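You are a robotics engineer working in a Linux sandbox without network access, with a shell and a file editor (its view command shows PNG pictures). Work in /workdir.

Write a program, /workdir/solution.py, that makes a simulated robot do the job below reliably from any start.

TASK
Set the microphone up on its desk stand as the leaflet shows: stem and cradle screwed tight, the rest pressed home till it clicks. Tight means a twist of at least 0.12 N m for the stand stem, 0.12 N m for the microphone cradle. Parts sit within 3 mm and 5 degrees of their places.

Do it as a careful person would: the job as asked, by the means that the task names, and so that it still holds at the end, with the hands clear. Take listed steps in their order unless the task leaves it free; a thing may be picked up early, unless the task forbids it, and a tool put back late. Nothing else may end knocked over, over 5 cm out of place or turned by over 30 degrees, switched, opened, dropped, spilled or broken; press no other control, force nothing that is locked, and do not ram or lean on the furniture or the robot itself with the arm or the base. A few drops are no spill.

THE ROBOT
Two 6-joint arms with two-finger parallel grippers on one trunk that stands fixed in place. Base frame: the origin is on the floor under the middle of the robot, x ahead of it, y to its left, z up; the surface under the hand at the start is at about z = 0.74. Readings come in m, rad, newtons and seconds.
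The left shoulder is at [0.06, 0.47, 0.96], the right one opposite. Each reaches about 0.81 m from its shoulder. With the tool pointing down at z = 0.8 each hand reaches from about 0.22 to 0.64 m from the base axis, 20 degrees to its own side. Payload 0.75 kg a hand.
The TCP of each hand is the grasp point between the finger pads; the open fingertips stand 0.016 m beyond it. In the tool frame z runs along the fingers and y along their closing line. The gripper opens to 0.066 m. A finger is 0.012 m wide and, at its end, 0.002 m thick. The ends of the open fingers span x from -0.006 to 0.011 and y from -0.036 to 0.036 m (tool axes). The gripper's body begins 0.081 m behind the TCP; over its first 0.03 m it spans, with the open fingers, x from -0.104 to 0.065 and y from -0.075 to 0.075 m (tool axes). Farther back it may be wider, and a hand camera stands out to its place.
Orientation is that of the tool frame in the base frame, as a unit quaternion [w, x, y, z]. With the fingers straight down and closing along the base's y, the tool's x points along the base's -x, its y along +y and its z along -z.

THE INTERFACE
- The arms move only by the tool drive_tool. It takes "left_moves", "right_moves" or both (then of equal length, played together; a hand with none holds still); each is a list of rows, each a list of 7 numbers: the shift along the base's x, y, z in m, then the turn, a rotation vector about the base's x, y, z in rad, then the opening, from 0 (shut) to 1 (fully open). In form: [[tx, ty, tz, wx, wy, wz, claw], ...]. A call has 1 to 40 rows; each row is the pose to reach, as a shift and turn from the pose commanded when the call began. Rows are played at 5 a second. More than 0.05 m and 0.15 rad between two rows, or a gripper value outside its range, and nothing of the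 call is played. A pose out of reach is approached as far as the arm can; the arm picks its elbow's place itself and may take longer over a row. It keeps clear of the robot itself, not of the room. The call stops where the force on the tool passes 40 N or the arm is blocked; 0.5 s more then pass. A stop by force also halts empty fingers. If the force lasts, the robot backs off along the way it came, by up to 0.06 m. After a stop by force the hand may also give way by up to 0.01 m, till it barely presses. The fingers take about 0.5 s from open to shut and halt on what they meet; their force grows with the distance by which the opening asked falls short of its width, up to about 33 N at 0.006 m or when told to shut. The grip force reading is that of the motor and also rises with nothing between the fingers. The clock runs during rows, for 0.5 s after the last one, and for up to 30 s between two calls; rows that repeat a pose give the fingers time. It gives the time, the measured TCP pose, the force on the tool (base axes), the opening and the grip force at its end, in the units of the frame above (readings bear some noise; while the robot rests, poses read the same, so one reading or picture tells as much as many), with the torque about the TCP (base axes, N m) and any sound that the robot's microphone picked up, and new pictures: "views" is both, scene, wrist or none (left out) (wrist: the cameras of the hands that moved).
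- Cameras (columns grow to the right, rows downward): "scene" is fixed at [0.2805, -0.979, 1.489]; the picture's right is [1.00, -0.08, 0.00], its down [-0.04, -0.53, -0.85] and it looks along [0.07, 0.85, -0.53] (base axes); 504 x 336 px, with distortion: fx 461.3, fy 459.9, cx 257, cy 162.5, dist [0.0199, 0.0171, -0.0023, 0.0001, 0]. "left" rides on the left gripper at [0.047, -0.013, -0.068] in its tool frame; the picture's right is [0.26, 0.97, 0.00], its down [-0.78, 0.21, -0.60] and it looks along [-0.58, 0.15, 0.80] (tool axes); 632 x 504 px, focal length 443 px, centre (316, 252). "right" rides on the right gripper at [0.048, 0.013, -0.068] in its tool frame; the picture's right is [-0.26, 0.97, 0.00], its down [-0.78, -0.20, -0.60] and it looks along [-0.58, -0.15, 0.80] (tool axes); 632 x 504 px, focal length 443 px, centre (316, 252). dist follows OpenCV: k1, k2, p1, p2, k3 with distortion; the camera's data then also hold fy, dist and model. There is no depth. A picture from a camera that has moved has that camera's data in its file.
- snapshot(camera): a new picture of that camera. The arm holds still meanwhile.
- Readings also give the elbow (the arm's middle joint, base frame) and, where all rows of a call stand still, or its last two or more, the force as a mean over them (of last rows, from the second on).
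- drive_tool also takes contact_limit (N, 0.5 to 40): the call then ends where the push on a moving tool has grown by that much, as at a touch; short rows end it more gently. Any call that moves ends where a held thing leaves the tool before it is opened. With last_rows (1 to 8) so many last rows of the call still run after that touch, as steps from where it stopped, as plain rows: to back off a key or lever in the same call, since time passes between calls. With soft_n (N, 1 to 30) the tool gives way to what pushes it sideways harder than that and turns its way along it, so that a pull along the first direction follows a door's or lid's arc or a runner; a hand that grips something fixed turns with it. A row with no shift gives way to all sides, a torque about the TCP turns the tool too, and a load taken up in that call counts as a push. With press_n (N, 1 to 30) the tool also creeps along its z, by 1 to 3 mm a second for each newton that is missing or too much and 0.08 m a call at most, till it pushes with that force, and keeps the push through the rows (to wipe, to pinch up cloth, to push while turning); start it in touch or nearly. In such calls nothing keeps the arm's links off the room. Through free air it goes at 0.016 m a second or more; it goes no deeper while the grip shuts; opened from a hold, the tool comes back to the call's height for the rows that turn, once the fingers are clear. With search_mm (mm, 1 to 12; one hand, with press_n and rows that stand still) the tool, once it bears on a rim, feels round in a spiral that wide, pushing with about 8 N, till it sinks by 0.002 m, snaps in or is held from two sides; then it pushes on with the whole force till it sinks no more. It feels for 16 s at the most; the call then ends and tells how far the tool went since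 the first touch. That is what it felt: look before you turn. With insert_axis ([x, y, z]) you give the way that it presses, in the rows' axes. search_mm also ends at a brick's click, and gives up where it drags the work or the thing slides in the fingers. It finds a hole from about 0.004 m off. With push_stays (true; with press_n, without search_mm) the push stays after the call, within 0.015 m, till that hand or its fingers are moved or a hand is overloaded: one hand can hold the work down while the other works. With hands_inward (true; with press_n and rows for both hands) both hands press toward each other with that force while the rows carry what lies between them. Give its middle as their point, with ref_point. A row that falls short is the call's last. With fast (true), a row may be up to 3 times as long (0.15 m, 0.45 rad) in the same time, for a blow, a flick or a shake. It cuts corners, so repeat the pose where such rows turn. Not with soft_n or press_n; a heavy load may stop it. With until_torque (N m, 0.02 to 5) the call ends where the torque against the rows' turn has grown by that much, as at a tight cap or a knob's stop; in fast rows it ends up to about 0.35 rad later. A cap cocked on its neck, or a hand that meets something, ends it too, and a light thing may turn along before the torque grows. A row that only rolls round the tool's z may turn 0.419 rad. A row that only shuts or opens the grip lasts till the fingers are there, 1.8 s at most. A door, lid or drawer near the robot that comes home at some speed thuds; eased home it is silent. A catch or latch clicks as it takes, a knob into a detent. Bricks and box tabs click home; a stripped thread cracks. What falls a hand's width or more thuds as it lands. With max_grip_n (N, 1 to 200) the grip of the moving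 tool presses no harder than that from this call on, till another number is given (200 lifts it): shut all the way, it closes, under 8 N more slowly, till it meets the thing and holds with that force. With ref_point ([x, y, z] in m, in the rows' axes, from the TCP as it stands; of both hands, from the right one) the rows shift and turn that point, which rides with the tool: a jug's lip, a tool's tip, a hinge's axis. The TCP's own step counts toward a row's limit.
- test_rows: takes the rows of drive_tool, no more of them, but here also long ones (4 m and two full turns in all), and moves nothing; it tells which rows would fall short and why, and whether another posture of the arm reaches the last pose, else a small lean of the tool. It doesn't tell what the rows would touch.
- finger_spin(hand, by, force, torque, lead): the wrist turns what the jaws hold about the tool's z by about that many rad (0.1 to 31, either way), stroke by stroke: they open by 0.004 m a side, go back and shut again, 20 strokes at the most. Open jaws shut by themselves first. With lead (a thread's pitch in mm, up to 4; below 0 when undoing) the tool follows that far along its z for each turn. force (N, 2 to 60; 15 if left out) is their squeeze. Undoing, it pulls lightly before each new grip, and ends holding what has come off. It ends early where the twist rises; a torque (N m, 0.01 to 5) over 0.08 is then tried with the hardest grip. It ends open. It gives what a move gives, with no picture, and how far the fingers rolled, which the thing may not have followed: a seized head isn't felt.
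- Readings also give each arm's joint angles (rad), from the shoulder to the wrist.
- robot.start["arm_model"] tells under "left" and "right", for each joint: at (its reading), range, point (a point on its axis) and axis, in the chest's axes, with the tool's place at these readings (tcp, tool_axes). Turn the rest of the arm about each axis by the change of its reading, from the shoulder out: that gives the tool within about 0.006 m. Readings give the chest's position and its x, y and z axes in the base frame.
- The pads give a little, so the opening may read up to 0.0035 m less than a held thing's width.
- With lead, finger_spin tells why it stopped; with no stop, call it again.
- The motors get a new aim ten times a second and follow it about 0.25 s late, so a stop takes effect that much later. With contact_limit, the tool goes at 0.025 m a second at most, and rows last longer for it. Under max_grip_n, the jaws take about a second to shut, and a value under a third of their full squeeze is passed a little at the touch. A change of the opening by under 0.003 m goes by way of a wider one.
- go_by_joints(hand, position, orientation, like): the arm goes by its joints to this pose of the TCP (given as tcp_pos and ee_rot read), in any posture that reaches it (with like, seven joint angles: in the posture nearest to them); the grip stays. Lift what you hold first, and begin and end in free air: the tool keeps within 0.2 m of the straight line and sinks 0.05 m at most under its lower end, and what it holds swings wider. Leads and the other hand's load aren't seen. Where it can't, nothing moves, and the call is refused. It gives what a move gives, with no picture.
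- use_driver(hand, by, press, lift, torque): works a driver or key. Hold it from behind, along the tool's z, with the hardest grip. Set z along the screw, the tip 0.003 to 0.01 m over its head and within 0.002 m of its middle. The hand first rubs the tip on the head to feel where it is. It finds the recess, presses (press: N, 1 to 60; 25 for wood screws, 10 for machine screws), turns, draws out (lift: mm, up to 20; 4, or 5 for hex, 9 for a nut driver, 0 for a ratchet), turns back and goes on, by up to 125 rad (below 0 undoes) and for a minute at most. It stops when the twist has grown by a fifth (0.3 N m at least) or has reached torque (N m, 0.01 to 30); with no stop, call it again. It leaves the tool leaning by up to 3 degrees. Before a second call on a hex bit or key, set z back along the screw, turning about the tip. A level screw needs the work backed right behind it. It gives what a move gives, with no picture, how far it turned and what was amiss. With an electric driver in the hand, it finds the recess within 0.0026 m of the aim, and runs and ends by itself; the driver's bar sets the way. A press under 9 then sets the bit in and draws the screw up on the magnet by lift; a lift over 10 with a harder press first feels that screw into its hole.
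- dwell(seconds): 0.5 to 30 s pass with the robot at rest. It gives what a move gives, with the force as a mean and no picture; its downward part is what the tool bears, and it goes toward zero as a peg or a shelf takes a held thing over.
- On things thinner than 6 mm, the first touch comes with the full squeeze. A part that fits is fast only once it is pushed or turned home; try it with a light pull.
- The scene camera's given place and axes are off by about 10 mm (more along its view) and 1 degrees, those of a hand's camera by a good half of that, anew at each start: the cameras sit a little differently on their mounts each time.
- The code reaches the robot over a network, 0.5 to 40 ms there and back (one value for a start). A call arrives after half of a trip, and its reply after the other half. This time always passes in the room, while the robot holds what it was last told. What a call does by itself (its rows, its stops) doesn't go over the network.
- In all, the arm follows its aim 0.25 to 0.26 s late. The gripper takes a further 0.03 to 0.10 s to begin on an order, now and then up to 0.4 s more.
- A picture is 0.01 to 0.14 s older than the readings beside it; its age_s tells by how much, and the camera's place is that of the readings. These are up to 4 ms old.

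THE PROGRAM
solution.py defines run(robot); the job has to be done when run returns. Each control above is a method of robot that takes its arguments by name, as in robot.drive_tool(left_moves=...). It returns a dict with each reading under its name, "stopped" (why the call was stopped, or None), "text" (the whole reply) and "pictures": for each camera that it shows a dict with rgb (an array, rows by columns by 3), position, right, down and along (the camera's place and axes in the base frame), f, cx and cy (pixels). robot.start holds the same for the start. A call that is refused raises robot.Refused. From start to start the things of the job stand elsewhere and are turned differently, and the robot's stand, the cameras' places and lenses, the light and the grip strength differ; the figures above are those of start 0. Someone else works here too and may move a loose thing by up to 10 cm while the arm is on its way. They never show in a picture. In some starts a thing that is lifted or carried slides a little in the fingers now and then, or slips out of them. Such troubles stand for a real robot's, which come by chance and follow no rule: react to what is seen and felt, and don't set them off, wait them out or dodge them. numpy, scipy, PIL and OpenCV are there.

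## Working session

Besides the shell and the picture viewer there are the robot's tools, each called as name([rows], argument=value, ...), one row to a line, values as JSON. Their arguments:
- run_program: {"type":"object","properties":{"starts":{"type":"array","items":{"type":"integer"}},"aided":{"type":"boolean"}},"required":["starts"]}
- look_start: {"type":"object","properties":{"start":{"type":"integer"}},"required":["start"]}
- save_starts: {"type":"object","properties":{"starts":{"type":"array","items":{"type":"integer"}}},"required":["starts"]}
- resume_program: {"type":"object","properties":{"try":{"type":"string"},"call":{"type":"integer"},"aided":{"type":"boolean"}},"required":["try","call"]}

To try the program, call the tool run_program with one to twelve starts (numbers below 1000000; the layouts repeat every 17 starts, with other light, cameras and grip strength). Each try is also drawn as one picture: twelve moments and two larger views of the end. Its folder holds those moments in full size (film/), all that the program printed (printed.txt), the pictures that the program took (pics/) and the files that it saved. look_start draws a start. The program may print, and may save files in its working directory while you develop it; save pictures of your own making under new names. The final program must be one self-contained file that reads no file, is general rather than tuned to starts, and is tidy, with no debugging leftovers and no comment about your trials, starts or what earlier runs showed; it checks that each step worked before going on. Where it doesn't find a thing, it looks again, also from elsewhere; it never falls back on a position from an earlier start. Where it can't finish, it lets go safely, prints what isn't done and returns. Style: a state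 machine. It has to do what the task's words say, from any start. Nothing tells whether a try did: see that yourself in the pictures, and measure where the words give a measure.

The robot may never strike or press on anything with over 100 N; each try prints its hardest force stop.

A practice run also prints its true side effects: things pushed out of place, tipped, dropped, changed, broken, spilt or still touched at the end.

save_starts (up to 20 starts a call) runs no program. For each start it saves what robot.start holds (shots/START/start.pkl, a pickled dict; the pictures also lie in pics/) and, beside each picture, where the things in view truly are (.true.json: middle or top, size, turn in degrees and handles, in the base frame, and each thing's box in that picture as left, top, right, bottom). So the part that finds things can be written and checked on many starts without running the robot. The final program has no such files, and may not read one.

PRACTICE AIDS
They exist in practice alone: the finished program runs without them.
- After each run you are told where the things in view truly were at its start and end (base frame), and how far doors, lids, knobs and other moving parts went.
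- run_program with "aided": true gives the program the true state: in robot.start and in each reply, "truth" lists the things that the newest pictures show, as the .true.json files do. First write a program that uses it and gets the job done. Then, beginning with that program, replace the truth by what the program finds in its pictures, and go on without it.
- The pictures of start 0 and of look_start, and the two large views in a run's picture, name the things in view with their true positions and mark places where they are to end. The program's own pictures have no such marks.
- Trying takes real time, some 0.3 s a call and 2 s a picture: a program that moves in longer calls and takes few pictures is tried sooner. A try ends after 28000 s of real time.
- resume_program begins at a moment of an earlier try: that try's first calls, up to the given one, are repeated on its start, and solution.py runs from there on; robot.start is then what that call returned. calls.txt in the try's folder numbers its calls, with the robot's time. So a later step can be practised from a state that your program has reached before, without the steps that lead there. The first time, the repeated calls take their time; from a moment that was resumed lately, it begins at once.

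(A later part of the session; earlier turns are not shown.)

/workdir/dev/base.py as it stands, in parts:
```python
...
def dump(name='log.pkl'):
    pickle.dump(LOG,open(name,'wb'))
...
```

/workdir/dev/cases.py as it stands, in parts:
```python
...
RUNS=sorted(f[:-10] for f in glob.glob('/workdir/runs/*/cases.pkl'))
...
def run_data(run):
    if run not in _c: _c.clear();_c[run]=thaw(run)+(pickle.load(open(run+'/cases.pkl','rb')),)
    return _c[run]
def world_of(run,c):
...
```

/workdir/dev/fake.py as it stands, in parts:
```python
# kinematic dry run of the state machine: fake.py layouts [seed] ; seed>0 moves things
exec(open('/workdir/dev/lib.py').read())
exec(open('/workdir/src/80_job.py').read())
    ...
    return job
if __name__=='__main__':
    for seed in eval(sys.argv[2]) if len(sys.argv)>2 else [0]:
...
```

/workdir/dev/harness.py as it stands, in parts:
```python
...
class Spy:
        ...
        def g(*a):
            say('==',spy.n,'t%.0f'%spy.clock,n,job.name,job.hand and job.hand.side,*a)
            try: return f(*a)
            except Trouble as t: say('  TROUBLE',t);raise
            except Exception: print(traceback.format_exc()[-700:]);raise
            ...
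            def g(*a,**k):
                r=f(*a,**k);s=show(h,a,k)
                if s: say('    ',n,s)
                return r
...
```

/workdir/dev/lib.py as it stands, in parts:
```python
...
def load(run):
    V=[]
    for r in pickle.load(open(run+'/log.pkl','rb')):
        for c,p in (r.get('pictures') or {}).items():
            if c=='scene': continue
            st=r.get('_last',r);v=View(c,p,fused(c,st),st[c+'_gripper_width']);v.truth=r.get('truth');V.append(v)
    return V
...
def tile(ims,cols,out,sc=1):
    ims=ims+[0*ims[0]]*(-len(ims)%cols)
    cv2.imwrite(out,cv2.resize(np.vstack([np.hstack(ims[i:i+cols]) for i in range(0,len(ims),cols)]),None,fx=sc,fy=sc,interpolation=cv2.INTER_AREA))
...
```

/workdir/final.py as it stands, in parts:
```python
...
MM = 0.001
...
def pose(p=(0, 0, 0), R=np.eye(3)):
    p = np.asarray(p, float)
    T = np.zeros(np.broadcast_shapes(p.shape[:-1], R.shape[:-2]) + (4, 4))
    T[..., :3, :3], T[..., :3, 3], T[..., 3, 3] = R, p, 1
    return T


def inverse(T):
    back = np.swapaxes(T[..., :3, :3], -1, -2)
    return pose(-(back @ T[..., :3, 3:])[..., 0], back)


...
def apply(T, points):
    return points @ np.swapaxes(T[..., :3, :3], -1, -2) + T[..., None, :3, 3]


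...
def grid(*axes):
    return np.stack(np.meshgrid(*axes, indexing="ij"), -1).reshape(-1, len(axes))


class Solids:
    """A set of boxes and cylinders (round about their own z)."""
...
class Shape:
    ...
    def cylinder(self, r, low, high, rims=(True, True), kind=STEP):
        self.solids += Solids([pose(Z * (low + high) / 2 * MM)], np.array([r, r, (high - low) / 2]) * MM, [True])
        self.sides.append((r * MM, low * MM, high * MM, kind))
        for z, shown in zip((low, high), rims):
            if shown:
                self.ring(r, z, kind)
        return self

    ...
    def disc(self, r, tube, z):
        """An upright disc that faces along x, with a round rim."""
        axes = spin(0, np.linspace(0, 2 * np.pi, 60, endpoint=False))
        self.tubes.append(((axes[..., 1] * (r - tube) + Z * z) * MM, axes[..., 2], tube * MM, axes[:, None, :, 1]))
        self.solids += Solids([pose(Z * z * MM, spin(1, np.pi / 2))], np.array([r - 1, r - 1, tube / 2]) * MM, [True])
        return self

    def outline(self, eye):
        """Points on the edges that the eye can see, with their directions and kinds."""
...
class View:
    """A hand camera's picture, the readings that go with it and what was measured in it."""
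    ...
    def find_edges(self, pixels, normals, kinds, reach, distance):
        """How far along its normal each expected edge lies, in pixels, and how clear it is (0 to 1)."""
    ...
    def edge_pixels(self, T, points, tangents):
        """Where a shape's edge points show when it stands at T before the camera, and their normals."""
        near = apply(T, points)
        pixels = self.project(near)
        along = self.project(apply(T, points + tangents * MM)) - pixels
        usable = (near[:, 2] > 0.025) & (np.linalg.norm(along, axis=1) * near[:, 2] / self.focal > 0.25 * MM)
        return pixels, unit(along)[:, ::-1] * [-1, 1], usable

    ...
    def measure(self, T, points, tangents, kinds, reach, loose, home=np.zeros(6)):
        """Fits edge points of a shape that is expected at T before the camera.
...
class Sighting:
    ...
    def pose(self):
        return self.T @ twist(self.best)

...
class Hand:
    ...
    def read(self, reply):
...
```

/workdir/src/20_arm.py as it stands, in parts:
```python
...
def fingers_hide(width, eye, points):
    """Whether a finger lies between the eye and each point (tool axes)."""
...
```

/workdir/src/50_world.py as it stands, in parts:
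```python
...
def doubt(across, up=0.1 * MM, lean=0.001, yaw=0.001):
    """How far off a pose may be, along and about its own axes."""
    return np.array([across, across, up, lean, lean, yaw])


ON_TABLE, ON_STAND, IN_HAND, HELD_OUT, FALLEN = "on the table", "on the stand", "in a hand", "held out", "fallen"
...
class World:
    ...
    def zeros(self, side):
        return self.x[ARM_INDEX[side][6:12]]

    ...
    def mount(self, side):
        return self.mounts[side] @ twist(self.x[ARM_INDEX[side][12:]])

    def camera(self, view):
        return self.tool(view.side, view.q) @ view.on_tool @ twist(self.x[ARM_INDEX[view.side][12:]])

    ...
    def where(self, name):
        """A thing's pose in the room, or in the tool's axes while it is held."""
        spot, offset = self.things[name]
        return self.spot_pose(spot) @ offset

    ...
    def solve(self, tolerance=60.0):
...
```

View /tmp/a.jpg

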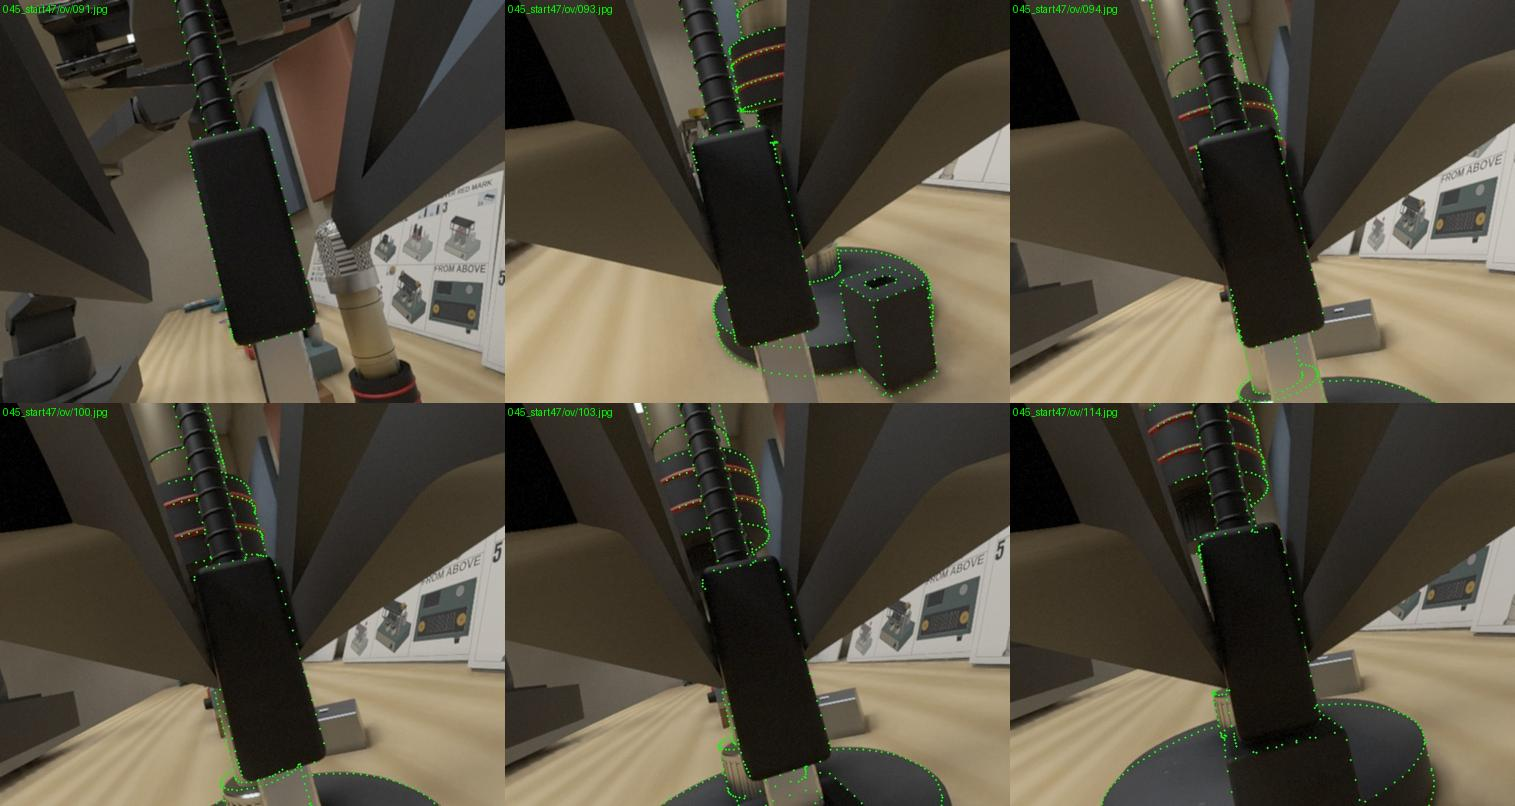

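```bash
cd /workdir && cat dev/c2.py | cut -c1-250; cat dev/lib.py | cut -c1-200 | head -40; grep -n "shield" runs/045_start4[268]/log.txt | grep -A7 "hand_over" | grep " v" | cut -c1-120 | sed 's/runs.045_start//'
```

```text
# raw pictures with the recorded fits: c2.py cols scale y0 y1 x0 x1 run:view ...
exec(open('/workdir/dev/cases.py').read())
ims=[];y0,y1,x0,x1=map(int,sys.argv[3:7]);sc=2
for a in sys.argv[7:]:
    run,k=a.split(':');run='/workdir/runs/'+run;V,d,C=run_data(run);cs=[c for c in C if c['k']==int(k)]
    w,v=world_of(run,cs[-1]);im=cv2.resize((255*(v.rgb[...,::-1]/255.)**.55).astype(np.uint8),None,fx=sc,fy=sc,interpolation=cv2.INTER_CUBIC)
    for c,col in zip(cs,((0,255,0),(0,0,255))):
        for u in v.project(apply(c['seen'],w.edges(v,c['name'],c['seen'])[0])):
            if (abs(u)<2000).all(): cv2.circle(im,tuple(((u+.5)*sc).astype(int).tolist()),1,col,-1)
    im=np.ascontiguousarray(im[::-1,::-1][y0*sc:y1*sc,x0*sc:x1*sc]);cv2.putText(im,a,(5,20),0,.7,(0,255,0),2);ims.append(im)
tile(ims,int(sys.argv[1]),'/tmp/a.jpg',float(sys.argv[2]))
import glob,pickle,time,sys,json
exec(''.join(open(f).read()+'\n' for f in sorted(glob.glob('/workdir/src/[0-7]*.py'))))
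np.set_printoptions(precision=4, suppress=True, linewidth=170)
NAMES={'stand stem':'stem','microphone body':'body','mesh grille':'grille','microphone cradle':'cradle','stand base':'base','shield holder':'holder','pop shield':'shield'}
def fused(side,r):
    q=np.delete(r[side+'_joint angles'],2)*JOINT_SIGN[side];T=chain(side,q)[0];W=np.array([3.]*3+[1.]*3)
    e=np.r_[r[side+'_tcp_pos']-T[:3,3],unrot(from_quaternion(r[side+'_ee_rot'])@T[:3,:3].T)];J=jacobian(side,q)*W[:,None]
    return q+np.linalg.solve(J.T@J+np.eye(6),J.T@(W*e))
def load(run):
    V=[]
    for r in pickle.load(open(run+'/log.pkl','rb')):
        for c,p in (r.get('pictures') or {}).items():
            if c=='scene': continue
            st=r.get('_last',r);v=View(c,p,fused(c,st),st[c+'_gripper_width']);v.truth=r.get('truth');V.append(v)
    return V
def true_poses(things):
    P={}
    for t in things:
        n=NAMES.get(t['name'])
        if not n: continue
        R=rot([0,0,np.radians(t['yaw'])]);p=np.array([*t['centre'][:2],0.74])
        if n=='base': p-=R@[0.008,0,0]
        P[n]=pose(p,R)
    return P
def shot_truth(s):
    P={}
    for f in glob.glob('/workdir/shots/%d/pics/*.true.json'%(s%17)):
        j=json.load(open(f));P.update(true_poses(j if isinstance(j,list) else j['things']))
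    return P
def draw(w,v,names=None,sc=1,up=True):
    im=cv2.resize((255*(v.rgb[...,::-1]/255.)**.7).astype(np.uint8),None,fx=sc,fy=sc,interpolation=cv2.INTER_CUBIC);m=w.mount(v.side)
    for n in names or w.things:
        if w.held_by(n) not in(None,v.side): continue
        T=w.before_camera(v,n);eye=inverse(T)[:3,3];p,t,k=SHAPES[n].outline(eye);h=SHAPES[n].solids.hides(eye,p)|fingers_hide(v.width,m[:3,3],apply(m@T,p))
        for u in v.project(apply(T,p[~h])):
            if (abs(u)<2000).all(): cv2.circle(im,tuple(((u+.5)*sc).astype(int).tolist()),0 if sc<2 else 1,(0,255,0),-1)
    return np.ascontiguousarray(im[::-1,::-1]) if up else im
def tile(ims,cols,out,sc=1):
    ims=ims+[0*ims[0]]*(-len(ims)%cols)
    cv2.imwrite(out,cv2.resize(np.vstack([np.hstack(ims[i:i+cols]) for i in range(0,len(ims),cols)]),None,fx=sc,fy=sc,interpolation=cv2.INTER_AREA))
42/log.txt:218:  v87 c422 l shield q0.78/31 d[-0.5 -0.2  0.2][0. 0. 0.]
42/log.txt:219:  v88 c425 r shield q0.57/109 d[1.7 1.2 1.8][0.3 0.5 0.9]
42/log.txt:220:  v89 c428 r shield q0.65/68 d[ 2.5 -0.7  0.6][ 0.1  0.3 -0.2]
42/log.txt:222:  v90 c433 r shield q0.56/59 d[ 1.3  0.4 -0.2][ 0.2 -0.1 -0.5]
42/log.txt:224:  v91 c437 r base q0.34/242 d[ 0.2 -0.7  0.2][ 0.  -0.1 -0.1] shield q0.60/60 d[-0.2 -0.1 -
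42/log.txt:225:  v92 c439 r shield q0.50/59 d[0.1 0.1 0. ][ 0.1 -0.1  0.2] base q0.25/157 d[-0.2 -0.1 -0.1
46/log.txt:202:  v77 c375 l shield q0.73/43 d[0.  0.1 0. ][0. 0. 0.]
46/log.txt:203:  v78 c378 r shield q0.67/114 d[ 1.1 -3.2  3. ][-0.3  0.6 -0.4]
46/log.txt:204:  v79 c381 r shield q0.63/75 d[-0.1  4.1 -1.5][ 0.1 -0.1 -1.2]
46/log.txt:206:  v80 c386 r shield q0.60/63 d[ 1.1  0.9 -0.5][0.5 0.1 0.1]
46/log.txt:208:  v81 c390 r base q0.46/203 d[ 0.9 -0.6 -0. ][-0.1  0.   0.3] shield q0.66/63 d[-0.2 -0.1 -
46/log.txt:209:  v82 c393 r shield q0.49/66 d[-0.5  0.2 -0.4][-0.1 -0.1 -1.7] base q0.28/187 d[ 0.1  0.1 -
48/log.txt:228:  v81 c405 l shield q0.77/36 d[-0.4  0.3 -0.2][0.2 0.1 0. ]
48/log.txt:229:  v82 c408 r shield q0.57/108 d[4.1 1.3 2.4][ 0.3  0.9 -0.1]
48/log.txt:230:  v83 c411 r shield q0.53/77 d[-1.6  0.4 -0.9][ 0.3 -0.1  2.1]
48/log.txt:232:  v84 c416 r shield q0.49/41 d[ 0.1  0.1 -0.6][-0.2  0.   0.2]
48/log.txt:234:  v85 c419 r base q0.41/162 d[-0.2 -0.1  0.4][0.1 0.1 0. ] shield q0.62/49 d[ 1.  -0.1 -4.6
48/log.txt:235:  v86 c421 r shield q0.55/49 d[ 0.2 -0.   0.1][ 0.1  0.  -0.1] base q0.29/115 d[ 0.4 -0.9  
```

```bash
cd /workdir && export OMP_NUM_THREADS=1 OPENBLAS_NUM_THREADS=1; (python dev/replay.py '045_start4[2345]' > /tmp/r1 2>&1 & python dev/replay.py '045_start4[6789]' > /tmp/r2 2>&1; wait; cat /tmp/r1 /tmp/r2); python dev/c2.py 4 0.75 100 504 190 460 045_start47:90 045_start47:92 045_start42:88 045_start42:90 045_start46:78 045_start46:80 045_start48:82 045_start48:85
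```

```text
diverged 409 snapshot drive_tool
/workdir/runs/045_start42 480 480 104
/workdir/runs/045_start43 409 472 87
/workdir/runs/045_start44 487 487 87
/workdir/runs/045_start45 443 443 95
diverged 405 snapshot drive_tool
/workdir/runs/045_start46 458 458 120
/workdir/runs/045_start47 694 694 180
/workdir/runs/045_start48 405 536 92
/workdir/runs/045_start49 438 438 106Traceback (most recent call last):
  File "/workdir/dev/c2.py", line 6, in <module>
    w,v=world_of(run,cs[-1]);im=cv2.resize((255*(v.rgb[...,::-1]/255.)**.55).astype(np.uint8),None,fx=sc,fy=sc,interpolation=cv2.INTER_CUBIC)
                     ~~^^^^
IndexError: list index out of range
```

View /tmp/a.jpg

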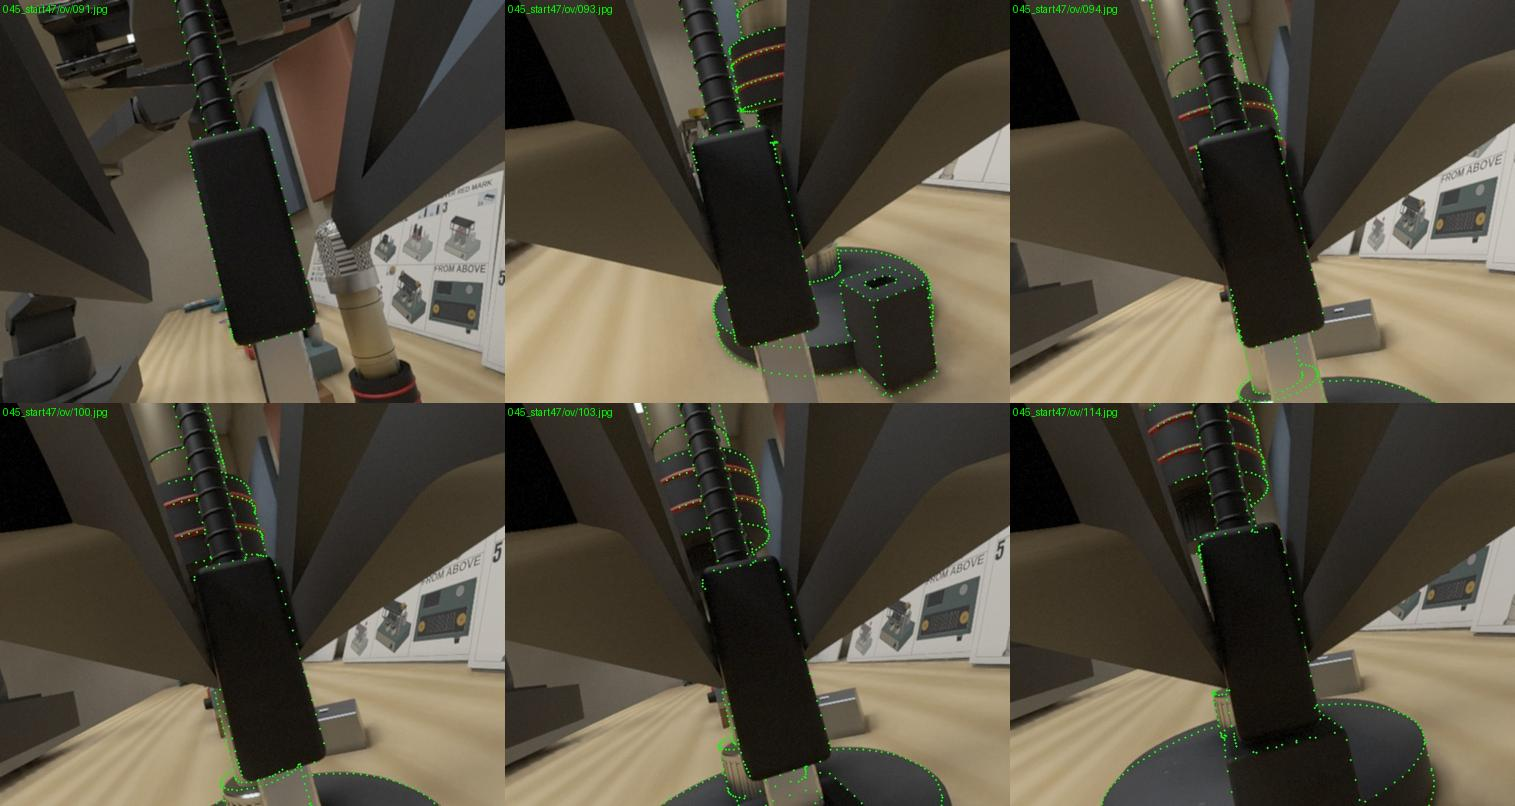

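```bash
cd /workdir && export OMP_NUM_THREADS=1 OPENBLAS_NUM_THREADS=1; python dev/c2.py 3 0.9 100 504 190 460 045_start47:90 045_start42:88 045_start46:78 045_start47:92 045_start42:90 045_start46:80
```

```text
(no output)
```

View /tmp/a.jpg

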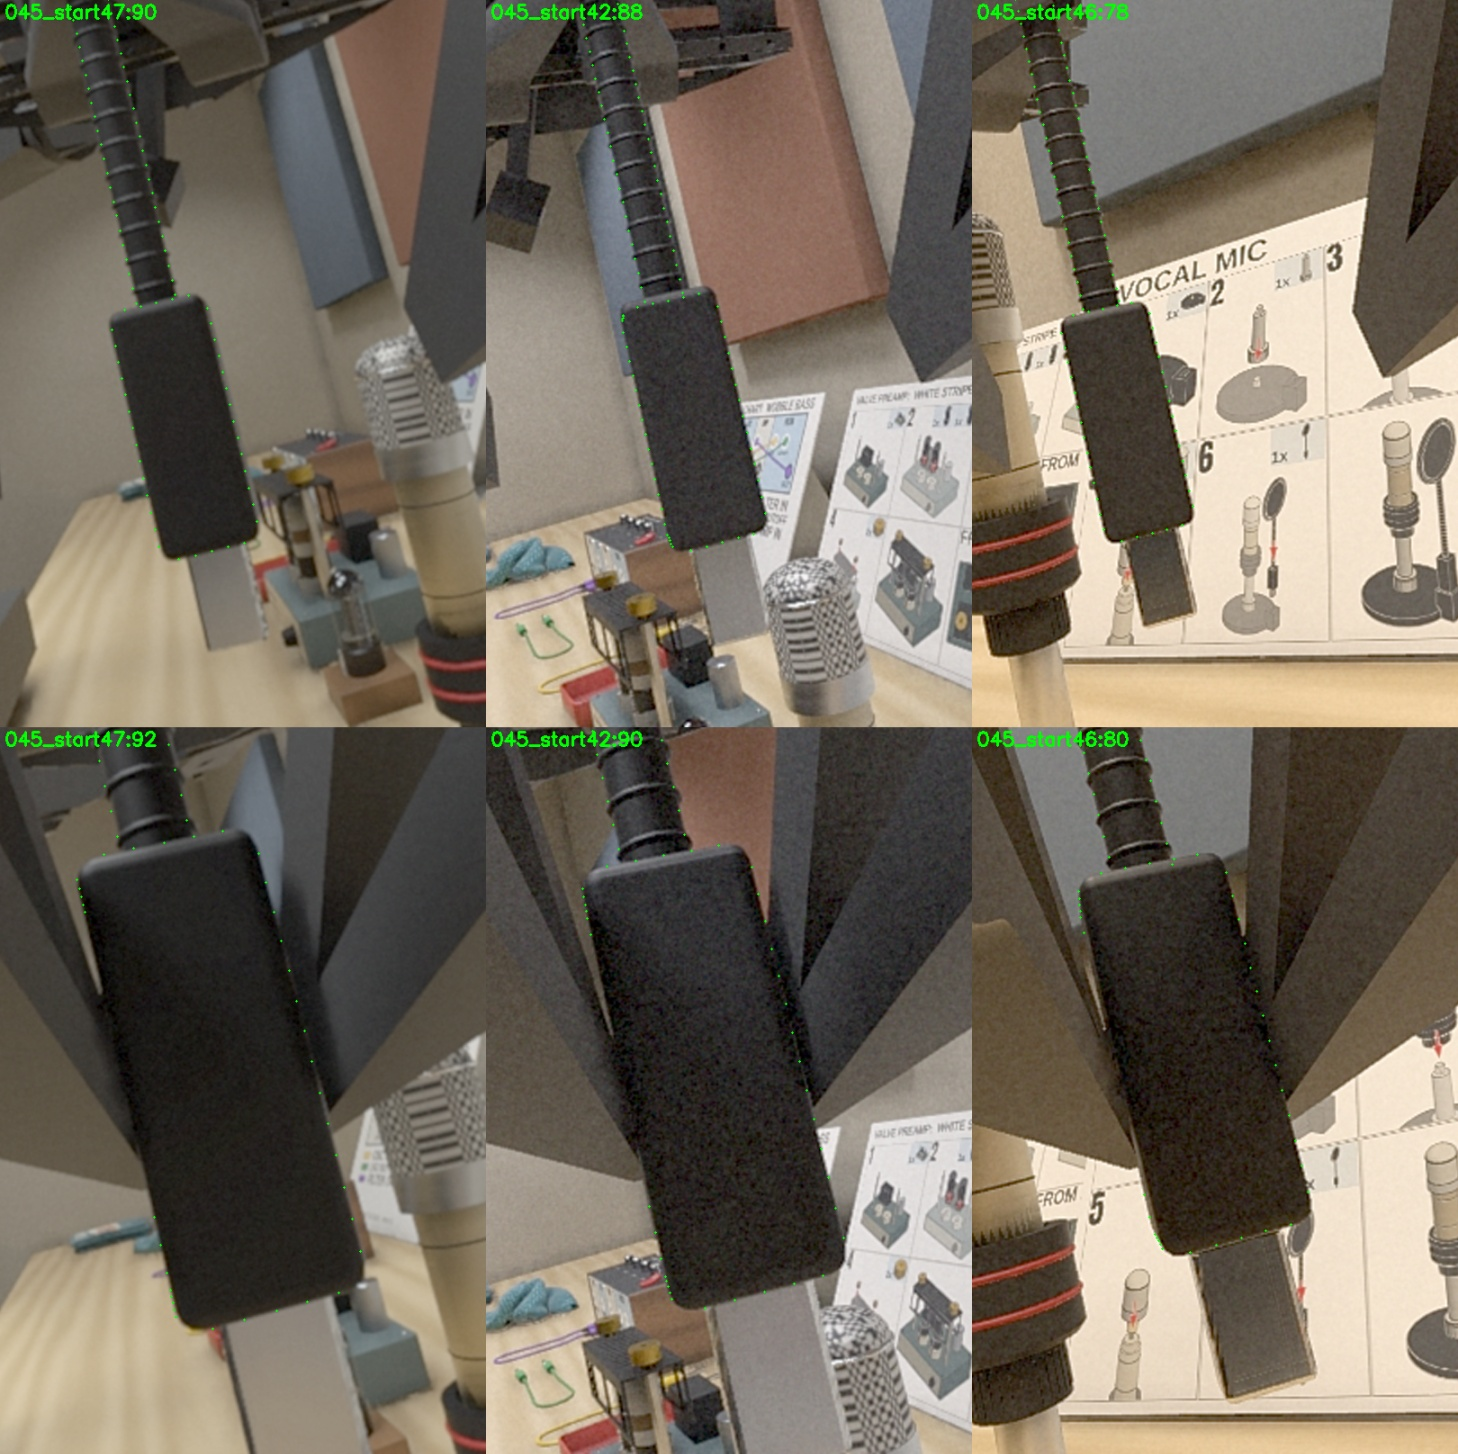

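```bash
cd /workdir && python - <<'EOF'
import json,glob
for f in glob.glob('shots/0/pics/*scene.true.json'):
    j=json.load(open(f));j=j if isinstance(j,list) else j['things']
    for t in j:
        if t['name'] in('pop shield','shield holder','stand base'): print({k:v for k,v in t.items() if k!='box'})
EOF
cat > dev/k1.py <<'EOF'
# collects views of the shield with their recorded fits
exec(open('/workdir/dev/cases.py').read())
out=[]
for run in RUNS:
    if '045' not in run and '044' not in run: continue
    V,d,C=run_data(run)
    for c in C:
        if c['name']=='shield' and c['ok']:
            w,v=world_of(run,c);v.maps={}
            s=w.things['shield'][0]
            out.append(dict(run=run[-11:],k=c['k'],state=c['state'],held=bool(s.side),rest=s.rest,T=c['seen']@w.things['shield'][1],v=dict(side=v.side,q=v.q,width=v.width,on_tool=v.on_tool,rgb=v.rgb,focal=v.focal),mount=w.mount(v.side),cam=w.camera(v),base=w.where('base')))
keep=[o for o in out if o['state']!='enter']
pickle.dump(keep,open('/tmp/sh.pkl','wb'))
for o in keep: print(o['run'][2:3]+o['run'][-2:],o['k'],o['state'][:5],o['rest'][-5:],(inverse(o['T'])[:3,3]*1e3).round().astype(int),end=' | ')
EOF
python dev/k1.py | fold -w 4000 | head -c 7000; grep -n "def thaw" -A8 dev/lib.py | cut -c1-220
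```

```text
{'name': 'pop shield', 'centre': [0.413, 0.164, 0.869], 'size': [0.016, 0.084, 0.243], 'yaw': -58.0, 'tilt': 0, 'foot_top_z': [0.748, 0.991]}
{'name': 'shield holder', 'centre': [0.413, 0.164, 0.752], 'size': [0.048, 0.048, 0.024], 'yaw': -58.0, 'tilt': 0, 'foot_top_z': [0.74, 0.764]}
{'name': 'stand base', 'centre': [0.44, 0.022, 0.758], 'size': [0.126, 0.11, 0.036], 'yaw': -90.0, 'tilt': 0, 'foot_top_z': [0.74, 0.776]}
432 77 pick table [145  16 113] | 432 78 pick table [ 82  16 111] | 432 79 pick  hand [ 81  16 112] | 432 80 hand_  hand [ 81  15 112] | 432 81 hand_ d out [-151   25   65] | 432 82 hand_ d out [-91  19  59] | 432 83 hand_  hand [-91  20  58] | 432 85 carry  hand [-91  20  58] | 432 88 check stand [-212   13  252] | 433 78 pick table [-117  -96  110] | 433 79 pick table [-69 -59 109] | 433 80 pick  hand [-68 -58 109] | 433 81 hand_  hand [-68 -58 109] | 433 82 hand_ d out [146  26  28] | 433 83 hand_ d out [86 18 37] | 433 84 hand_  hand [86 20 39] | 433 85 carry  hand [84 22 42] | 433 86 carry  hand [84 22 43] | 433 89 check stand [219 -37 226] | 434 74 pick table [-140  -49  115] | 434 75 pick table [-80 -34 113] | 434 76 pick  hand [-79 -33 113] | 434 77 hand_  hand [-78 -33 113] | 434 78 hand_ d out [141   6  33] | 434 79 hand_ d out [82 -2 47] | 434 80 hand_  hand [81 -3 48] | 434 81 carry  hand [82 -5 48] | 434 82 carry  hand [81 -7 48] | 434 105 carry  hand [80 -2 50] | 434 106 carry  hand [80  0 50] | 434 112 press  hand [86  0 66] | 435 74 pick table [133  65 107] | 435 75 pick table [ 73  44 107] | 435 76 pick  hand [ 73  43 107] | 435 77 hand_  hand [ 73  43 107] | 435 78 hand_ d out [-97  94  37] | 435 79 hand_ d out [-47  58  47] | 435 80 hand_  hand [-50  56  47] | 435 81 carry  hand [-50  57  46] | 435 82 carry  hand [-50  56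  46] | 435 85 check stand [  7 224 249] | 436 74 pick table [140  57 113] | 436 75 pick table [ 75  40 112] | 436 76 pick  hand [ 75  39 110] | 436 77 hand_  hand [ 74  39 111] | 436 78 hand_ d out [-96  95  39] | 436 79 hand_ d out [-42  60  48] | 436 80 hand_  hand [-45  60  48] | 436 81 carry  hand [-45  60  47] | 436 82 carry  hand [-45  60  47] | 436 86 check stand [-35 211 251] | 437 80 pick table [-159  -42  112] | 437 81 pick table [-95 -31 112] | 437 82 pick  hand [-95 -31 108] | 437 83 hand_  hand [-95 -31 108] | 437 84 hand_ d out [  69 -124   37] | 437 85 hand_ d out [ 35 -73  44] | 437 86 hand_  hand [ 40 -73  44] | 437 88 carry  hand [ 40 -73  44] | 437 91 check stand [198 -78 253] | 439 78 pick table [  91 -117   57] | 439 79 pick table [ 51 -71  54] | 439 80 pick  hand [ 50 -71  54] | 439 81 carry  hand [ 48 -72  60] | 439 82 carry  hand [ 48 -72  60] | 439 85 check stand [283 -92 217] | 440 78 pick table [124  86 112] | 440 79 pick table [ 70  54 109] | 440 80 pick  hand [ 69  55 109] | 441 78 pick table [148 -26 107] | 441 79 pick table [ 88 -13 105] | 441 80 pick  hand [ 87 -12 104] | 441 81 hand_  hand [ 88 -12 106] | 441 82 hand_ d out [-137   38   39] | 441 83 hand_ d out [-67  45  46] | 441 84 hand_  hand [-68  45  47] | 441 86 carry  hand [-68  45  47] | 441 89 check stand [-164  116  193] | 542 84 pick table [-136  -37  113] | 542 85 pick table [-74 -25 113] | 542 86 pick  hand [-73 -25 112] | 542 87 hand_  hand [-73 -25 112] | 542 88 hand_ d out [136 -13  52] | 542 89 hand_ d out [74 -9 40] | 542 90 hand_  hand [76 -9 41] | 542 91 carry  hand [76 -8 41] | 542 92 carry  hand [76 -8 41] | 542 99 check stand [148   1 211] | 543 74 pick table [119 -64 112] | 543 75 pick table [ 67 -28 112] | 543 76 pick  hand [ 66 -30 109] | 544 77 pick table [-36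 138  62] | 544 78 pick table [-16  79  60] | 544 79 pick  hand [-17  79  59] | 544 80 carry  hand [-16  79  59] | 544 81 carry  hand [-16  80  59] | 544 84 check stand [-53 229 213] | 545 76 pick table [-124  -61   63] | 545 77 pick table [-70 -30  62] | 545 78 pick  hand [-71 -30  62] | 545 79 carry  hand [-71 -30  62] | 545 80 carry  hand [-71 -30  62] | 545 83 check stand [-202  -40  213] | 546 74 pick table [-122  -99  104] | 546 75 pick table [-69 -66 102] | 546 76 pick  hand [-67 -65 104] | 546 77 hand_  hand [-67 -65 104] | 546 78 hand_ d out [146  -3  50] | 546 79 hand_ d out [ 87 -15  40] | 546 80 hand_  hand [ 87 -11  38] | 546 81 carry  hand [ 87 -11  39] | 546 82 carry  hand [88 -9 39] | 546 93 check stand [ 167 -129  271] | 547 86 pick table [-156   27  110] | 547 87 pick table [-97  10 107] | 547 88 pick  hand [
-96  10 107] | 547 89 hand_  hand [-96  10 107] | 547 90 hand_ d out [133   0  51] | 547 91 hand_ d out [72 -8 41] | 547 92 hand_  hand [71 -7 41] | 547 93 carry  hand [72 -7 41] | 547 94 carry  hand [72 -7 41] | 547 98 carry  hand [72 -9 43] | 547 99 carry  hand [71 -8 46] | 547 104 check stand [159  -2 196] | 547 106 pick stand [132  -9  54] | 547 107 pick stand [71 -8 41] | 547 108 press  hand [73 -8 40] | 547 109 pick stand [134  -8  55] | 547 110 pick stand [ 72 -10  41] | 547 111 press  hand [71 -7 42] | 547 112 pick stand [134  -9  55] | 547 113 pick stand [73 -9 40] | 547 114 press  hand [70 -9 42] | 547 115 carry  hand [71 -7 42] | 547 116 carry  hand [71 -8 42] | 547 133 carry  hand [72 -8 42] | 547 134 carry  hand [72 -8 42] | 547 138 check stand [ 177 -148  192] | 548 78 pick table [-139  -24  103] | 548 79 pick table [-74 -21 103] | 548 80 pick  hand [-73 -21 103] | 549 77 pick table [-149  -21  111] | 549 78 pick table [-86 -20 109] |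 549 79 pick  hand [-88 -20 110] | 549 80 hand_  hand [-88 -20 110] | 549 81 hand_ d out [156 -23  47] | 549 82 hand_ d out [ 95 -17  35] | 549 83 hand_  hand [ 96 -18  35] | 549 84 carry  hand [ 96 -18  35] | 549 85 carry  hand [ 96 -18  35] | 549 88 check stand [ 174 -186  254] | 41:def thaw(run):
42-    d=pickle.load(open(run+'/state.pkl','rb'));V=[]
43-    for r in d['views']:
44-        v=View.__new__(View);v.__dict__.update(r);v.size=np.array([632,504]);v.centre=np.array([315.5,251.5]);v.sightings,v.block,v.maps={},None,{};v.open_pixels=np.ones((504,632),bool);V.append(v)
45-    return V,d
```

```bash
cd /workdir && cat > dev/k2.py <<'EOF'
exec(open('/workdir/dev/lib.py').read())
O=pickle.load(open('/tmp/sh.pkl','rb'))
for o in O:
    v=View.__new__(View);v.__dict__.update(o['v']);v.size=np.array([632,504]);v.centre=np.array([315.5,251.5]);v.maps={};v.open_pixels=np.ones((504,632),bool);o['view']=v;o['eye']=inverse(o['T'])[:3,3]
class S2(Shape):
    def blk(self,hx,hy,low,high,r):
        middle, halves = Z * (low + high) / 2 * MM, np.array([hx, hy, (high - low) / 2]) * MM
        self.solids += Solids([pose(middle)], halves - 0.3 * r * MM, [False])
        for signs in grid(*[[-1, 1]] * 3):
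            for axis in np.eye(3)[signs < 0]:
                ends = middle + np.array([signs, signs + 2 * axis]) * (halves - r * MM)
                n=12 if axis[2] else 6
                self.tubes.append((ends[0]+(np.arange(n)[:,None]+.5)/n*(ends[1]-ends[0]),np.tile(axis,(n,1)), r * MM, np.diag(signs * (1 - axis))))
        return self
def model(p): 
    s=S2().blk(p['hx'],p['hy'],p['z0'],p['z1'],p['r']).cylinder(p['rod'],64,167.6,(False,False)).disc(p['R'],p['tube'],p['zc'])
    return s.blk(p['px'],p['py'],p['pz'],27,p['pr'])
def pts(sh,o,T):
    p,t,k=sh.outline(inverse(T)[:3,3]);m=o['mount'];ok=~fingers_hide(o['view'].width,m[:3,3],apply(m@T,p));return p[ok],t[ok],k[ok]
def fit(views,p,free,iters=6):
    for it in range(iters):
        sh=model(p);alt=[model({**p,f:p[f]+.02}) for f in free];Hs=np.eye(len(free))*4;gs=np.zeros(len(free));qs=[]
        for o in views:
            v=o['view'];T=o.get('T2',o['T'])
            for reach in ((7,5,3) if it==0 else (4,3)):
                s=v.measure(T,*pts(sh,o,T),reach,doubt(.005,.005,.03,.03));T=s.pose if s else T
            o['T2']=T;P,t,k=pts(sh,o,T);px,n,u=v.edge_pixels(T,P,t);u&=((px>4)&(px<v.size-5)).all(1);P,px,n,k=P[u],px[u],n[u],k[u];near=apply(T,P)
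            off,cl=v.find_edges(px,n,k,4,near[:,2].mean());w=cl/(1+(off/1.)**2)**2;qs.append(w.mean())
            sl=(np.c_[n,-(n*near[:,:2]).sum(1)/near[:,2]]*v.focal/near[:,2:])@T[:3,:3];J=[*sl.T,*np.cross(P,sl).T]
            for a in alt:
                Q=a.outline(inverse(T)[:3,3])[0];i=np.linalg.norm(P[:,None]-Q,axis=2).argmin(1);d=Q[i]-P;d[np.linalg.norm(d,axis=1)>1e-4]=0
                J.append((d*sl).sum(1)/.02)
            J=np.array(J).T;H=J.T@(J*w[:,None]);H[:6,:6]+=np.diag(doubt(.01,.01,.04,.04)**-2);g=J.T@(w*off);K=H[6:,:6]@np.linalg.inv(H[:6,:6])
            Hs+=H[6:,6:]-K@H[:6,6:];gs+=g[6:]-K@g[:6]
        d=np.linalg.solve(Hs,gs) if free else []
        for f,x in zip(free,d): p[f]+=x
    print(len(views),'q%.3f'%np.mean(qs),{f:'%.2f±%.2f'%(p[f],s) for f,s in zip(free,np.sqrt(np.diag(np.linalg.inv(Hs))))});return p
P0=dict(hx=8,hy=8,z0=24,z1=64,r=2,rod=3.35,R=41.7,tube=3.5,zc=209.3,px=3,py=5,pz=8,pr=.5)
if __name__=='__main__':
    low=[o for o in O if o['eye'][2]<.063 and o['state']!='press' and o['rest']!=ON_STAND and o['rest']!=ON_TABLE]
    close=[o for o in low if np.linalg.norm(o['eye'][:2])<.1 and o['state']=='hand_over'];mid=[o for o in low if np.linalg.norm(o['eye'][:2])>.1]
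    for vs in(close,mid,close+mid): fit(vs,dict(P0),['hx','hy','r','rod','px','py','pz'])
    far=[o for o in O if o['state']=='check'];fit(far,dict(P0),['hx','hy','r','rod','R','tube','zc','z1'])
EOF
python dev/k2.py
```

```text
22 q0.573 {'hx': '7.93±0.10', 'hy': '7.95±0.03', 'r': '2.02±0.20', 'rod': '3.44±0.02', 'px': '2.89±0.23', 'py': '4.98±0.04', 'pz': '8.19±0.17'}
10 q0.569 {'hx': '8.00±0.16', 'hy': '7.96±0.05', 'r': '2.26±0.29', 'rod': '3.44±0.02', 'px': '2.89±0.39', 'py': '4.98±0.05', 'pz': '8.02±0.20'}
32 q0.573 {'hx': '7.94±0.09', 'hy': '7.94±0.02', 'r': '2.07±0.17', 'rod': '3.44±0.01', 'px': '2.87±0.21', 'py': '4.99±0.03', 'pz': '8.10±0.13'}
14 q0.548 {'hx': '7.69±0.09', 'hy': '7.69±0.08', 'r': '1.68±0.29', 'rod': '3.30±0.03', 'R': '41.63±0.39', 'tube': '3.75±0.24', 'zc': '209.67±0.46', 'z1': '64.10±0.28'}
```

```bash
cd /workdir && cat > dev/k3.py <<'EOF'
__name__='x';exec(open('/workdir/dev/k2.py').read())
low=[o for o in O if o['eye'][2]<.063 and o['state']!='press' and o['rest']!=ON_STAND and o['rest']!=ON_TABLE]
close=[o for o in low if np.linalg.norm(o['eye'][:2])<.1 and o['state']=='hand_over'];mid=[o for o in low if np.linalg.norm(o['eye'][:2])>.1];far=[o for o in O if o['state']=='check']
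G=float(sys.argv[1])
for o in close+mid+far: v=o['view'];v.rgb=np.float32(v.rgb/150.)**G*150;v.maps={}
fit(close,dict(P0),['hy','r','rod','py'],4);fit(mid,dict(P0),['hy','r','rod','py'],4);fit(far,dict(P0),['hx','hy','rod','R','tube','zc','z1'],4)
for o in far: fit([o],dict(P0,R=42,zc=209),['rod'],3)
EOF
python dev/k3.py 1 > /tmp/o1 & python dev/k3.py 2.2 > /tmp/o2; wait; paste /tmp/o1 /tmp/o2
```

```text
22 q0.570 {'hy': '7.95±0.03', 'r': '2.02±0.15', 'rod': '3.44±0.02', 'py': '4.99±0.02'}	22 q0.502 {'hy': '7.99±0.03', 'r': '2.14±0.16', 'rod': '3.48±0.02', 'py': '4.97±0.02'}
10 q0.568 {'hy': '7.96±0.05', 'r': '2.24±0.18', 'rod': '3.44±0.02', 'py': '4.98±0.04'}	10 q0.494 {'hy': '7.99±0.05', 'r': '2.00±0.19', 'rod': '3.52±0.02', 'py': '4.98±0.04'}
14 q0.546 {'hx': '7.74±0.08', 'hy': '7.78±0.06', 'rod': '3.31±0.03', 'R': '41.67±0.39', 'tube': '3.73±0.25', 'zc': '209.55±0.46', 'z1': '64.24±0.23'}	14 q0.457 {'hx': '7.88±0.09', 'hy': '7.86±0.08', 'rod': '3.48±0.03', 'R': '41.75±0.40', 'tube': '3.93±0.26', 'zc': '209.22±0.46', 'z1': '64.27±0.31'}
1 q0.381 {'rod': '3.31±0.09'}	1 q0.283 {'rod': '3.63±0.11'}
1 q0.519 {'rod': '3.45±0.08'}	1 q0.476 {'rod': '3.44±0.09'}
1 q0.652 {'rod': '3.44±0.10'}	1 q0.576 {'rod': '3.52±0.10'}
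1 q0.606 {'rod': '3.38±0.10'}	1 q0.532 {'rod': '3.49±0.11'}
1 q0.502 {'rod': '3.36±0.09'}	1 q0.390 {'rod': '3.52±0.10'}
1 q0.566 {'rod': '3.34±0.11'}	1 q0.524 {'rod': '3.43±0.11'}
1 q0.396 {'rod': '3.45±0.22'}	1 q0.180 {'rod': '3.72±0.40'}
1 q0.397 {'rod': '3.43±0.10'}	1 q0.312 {'rod': '3.52±0.11'}
1 q0.630 {'rod': '3.28±0.08'}	1 q0.644 {'rod': '3.49±0.08'}
1 q0.506 {'rod': '3.27±0.09'}	1 q0.446 {'rod': '3.47±0.09'}
1 q0.608 {'rod': '3.47±0.10'}	1 q0.540 {'rod': '3.51±0.11'}
1 q0.414 {'rod': '3.41±0.09'}	1 q0.269 {'rod': '3.59±0.12'}
1 q0.576 {'rod': '3.21±0.07'}	1 q0.560 {'rod': '3.45±0.07'}
1 q0.668 {'rod': '3.50±0.10'}	1 q0.605 {'rod': '3.51±0.10'}
```

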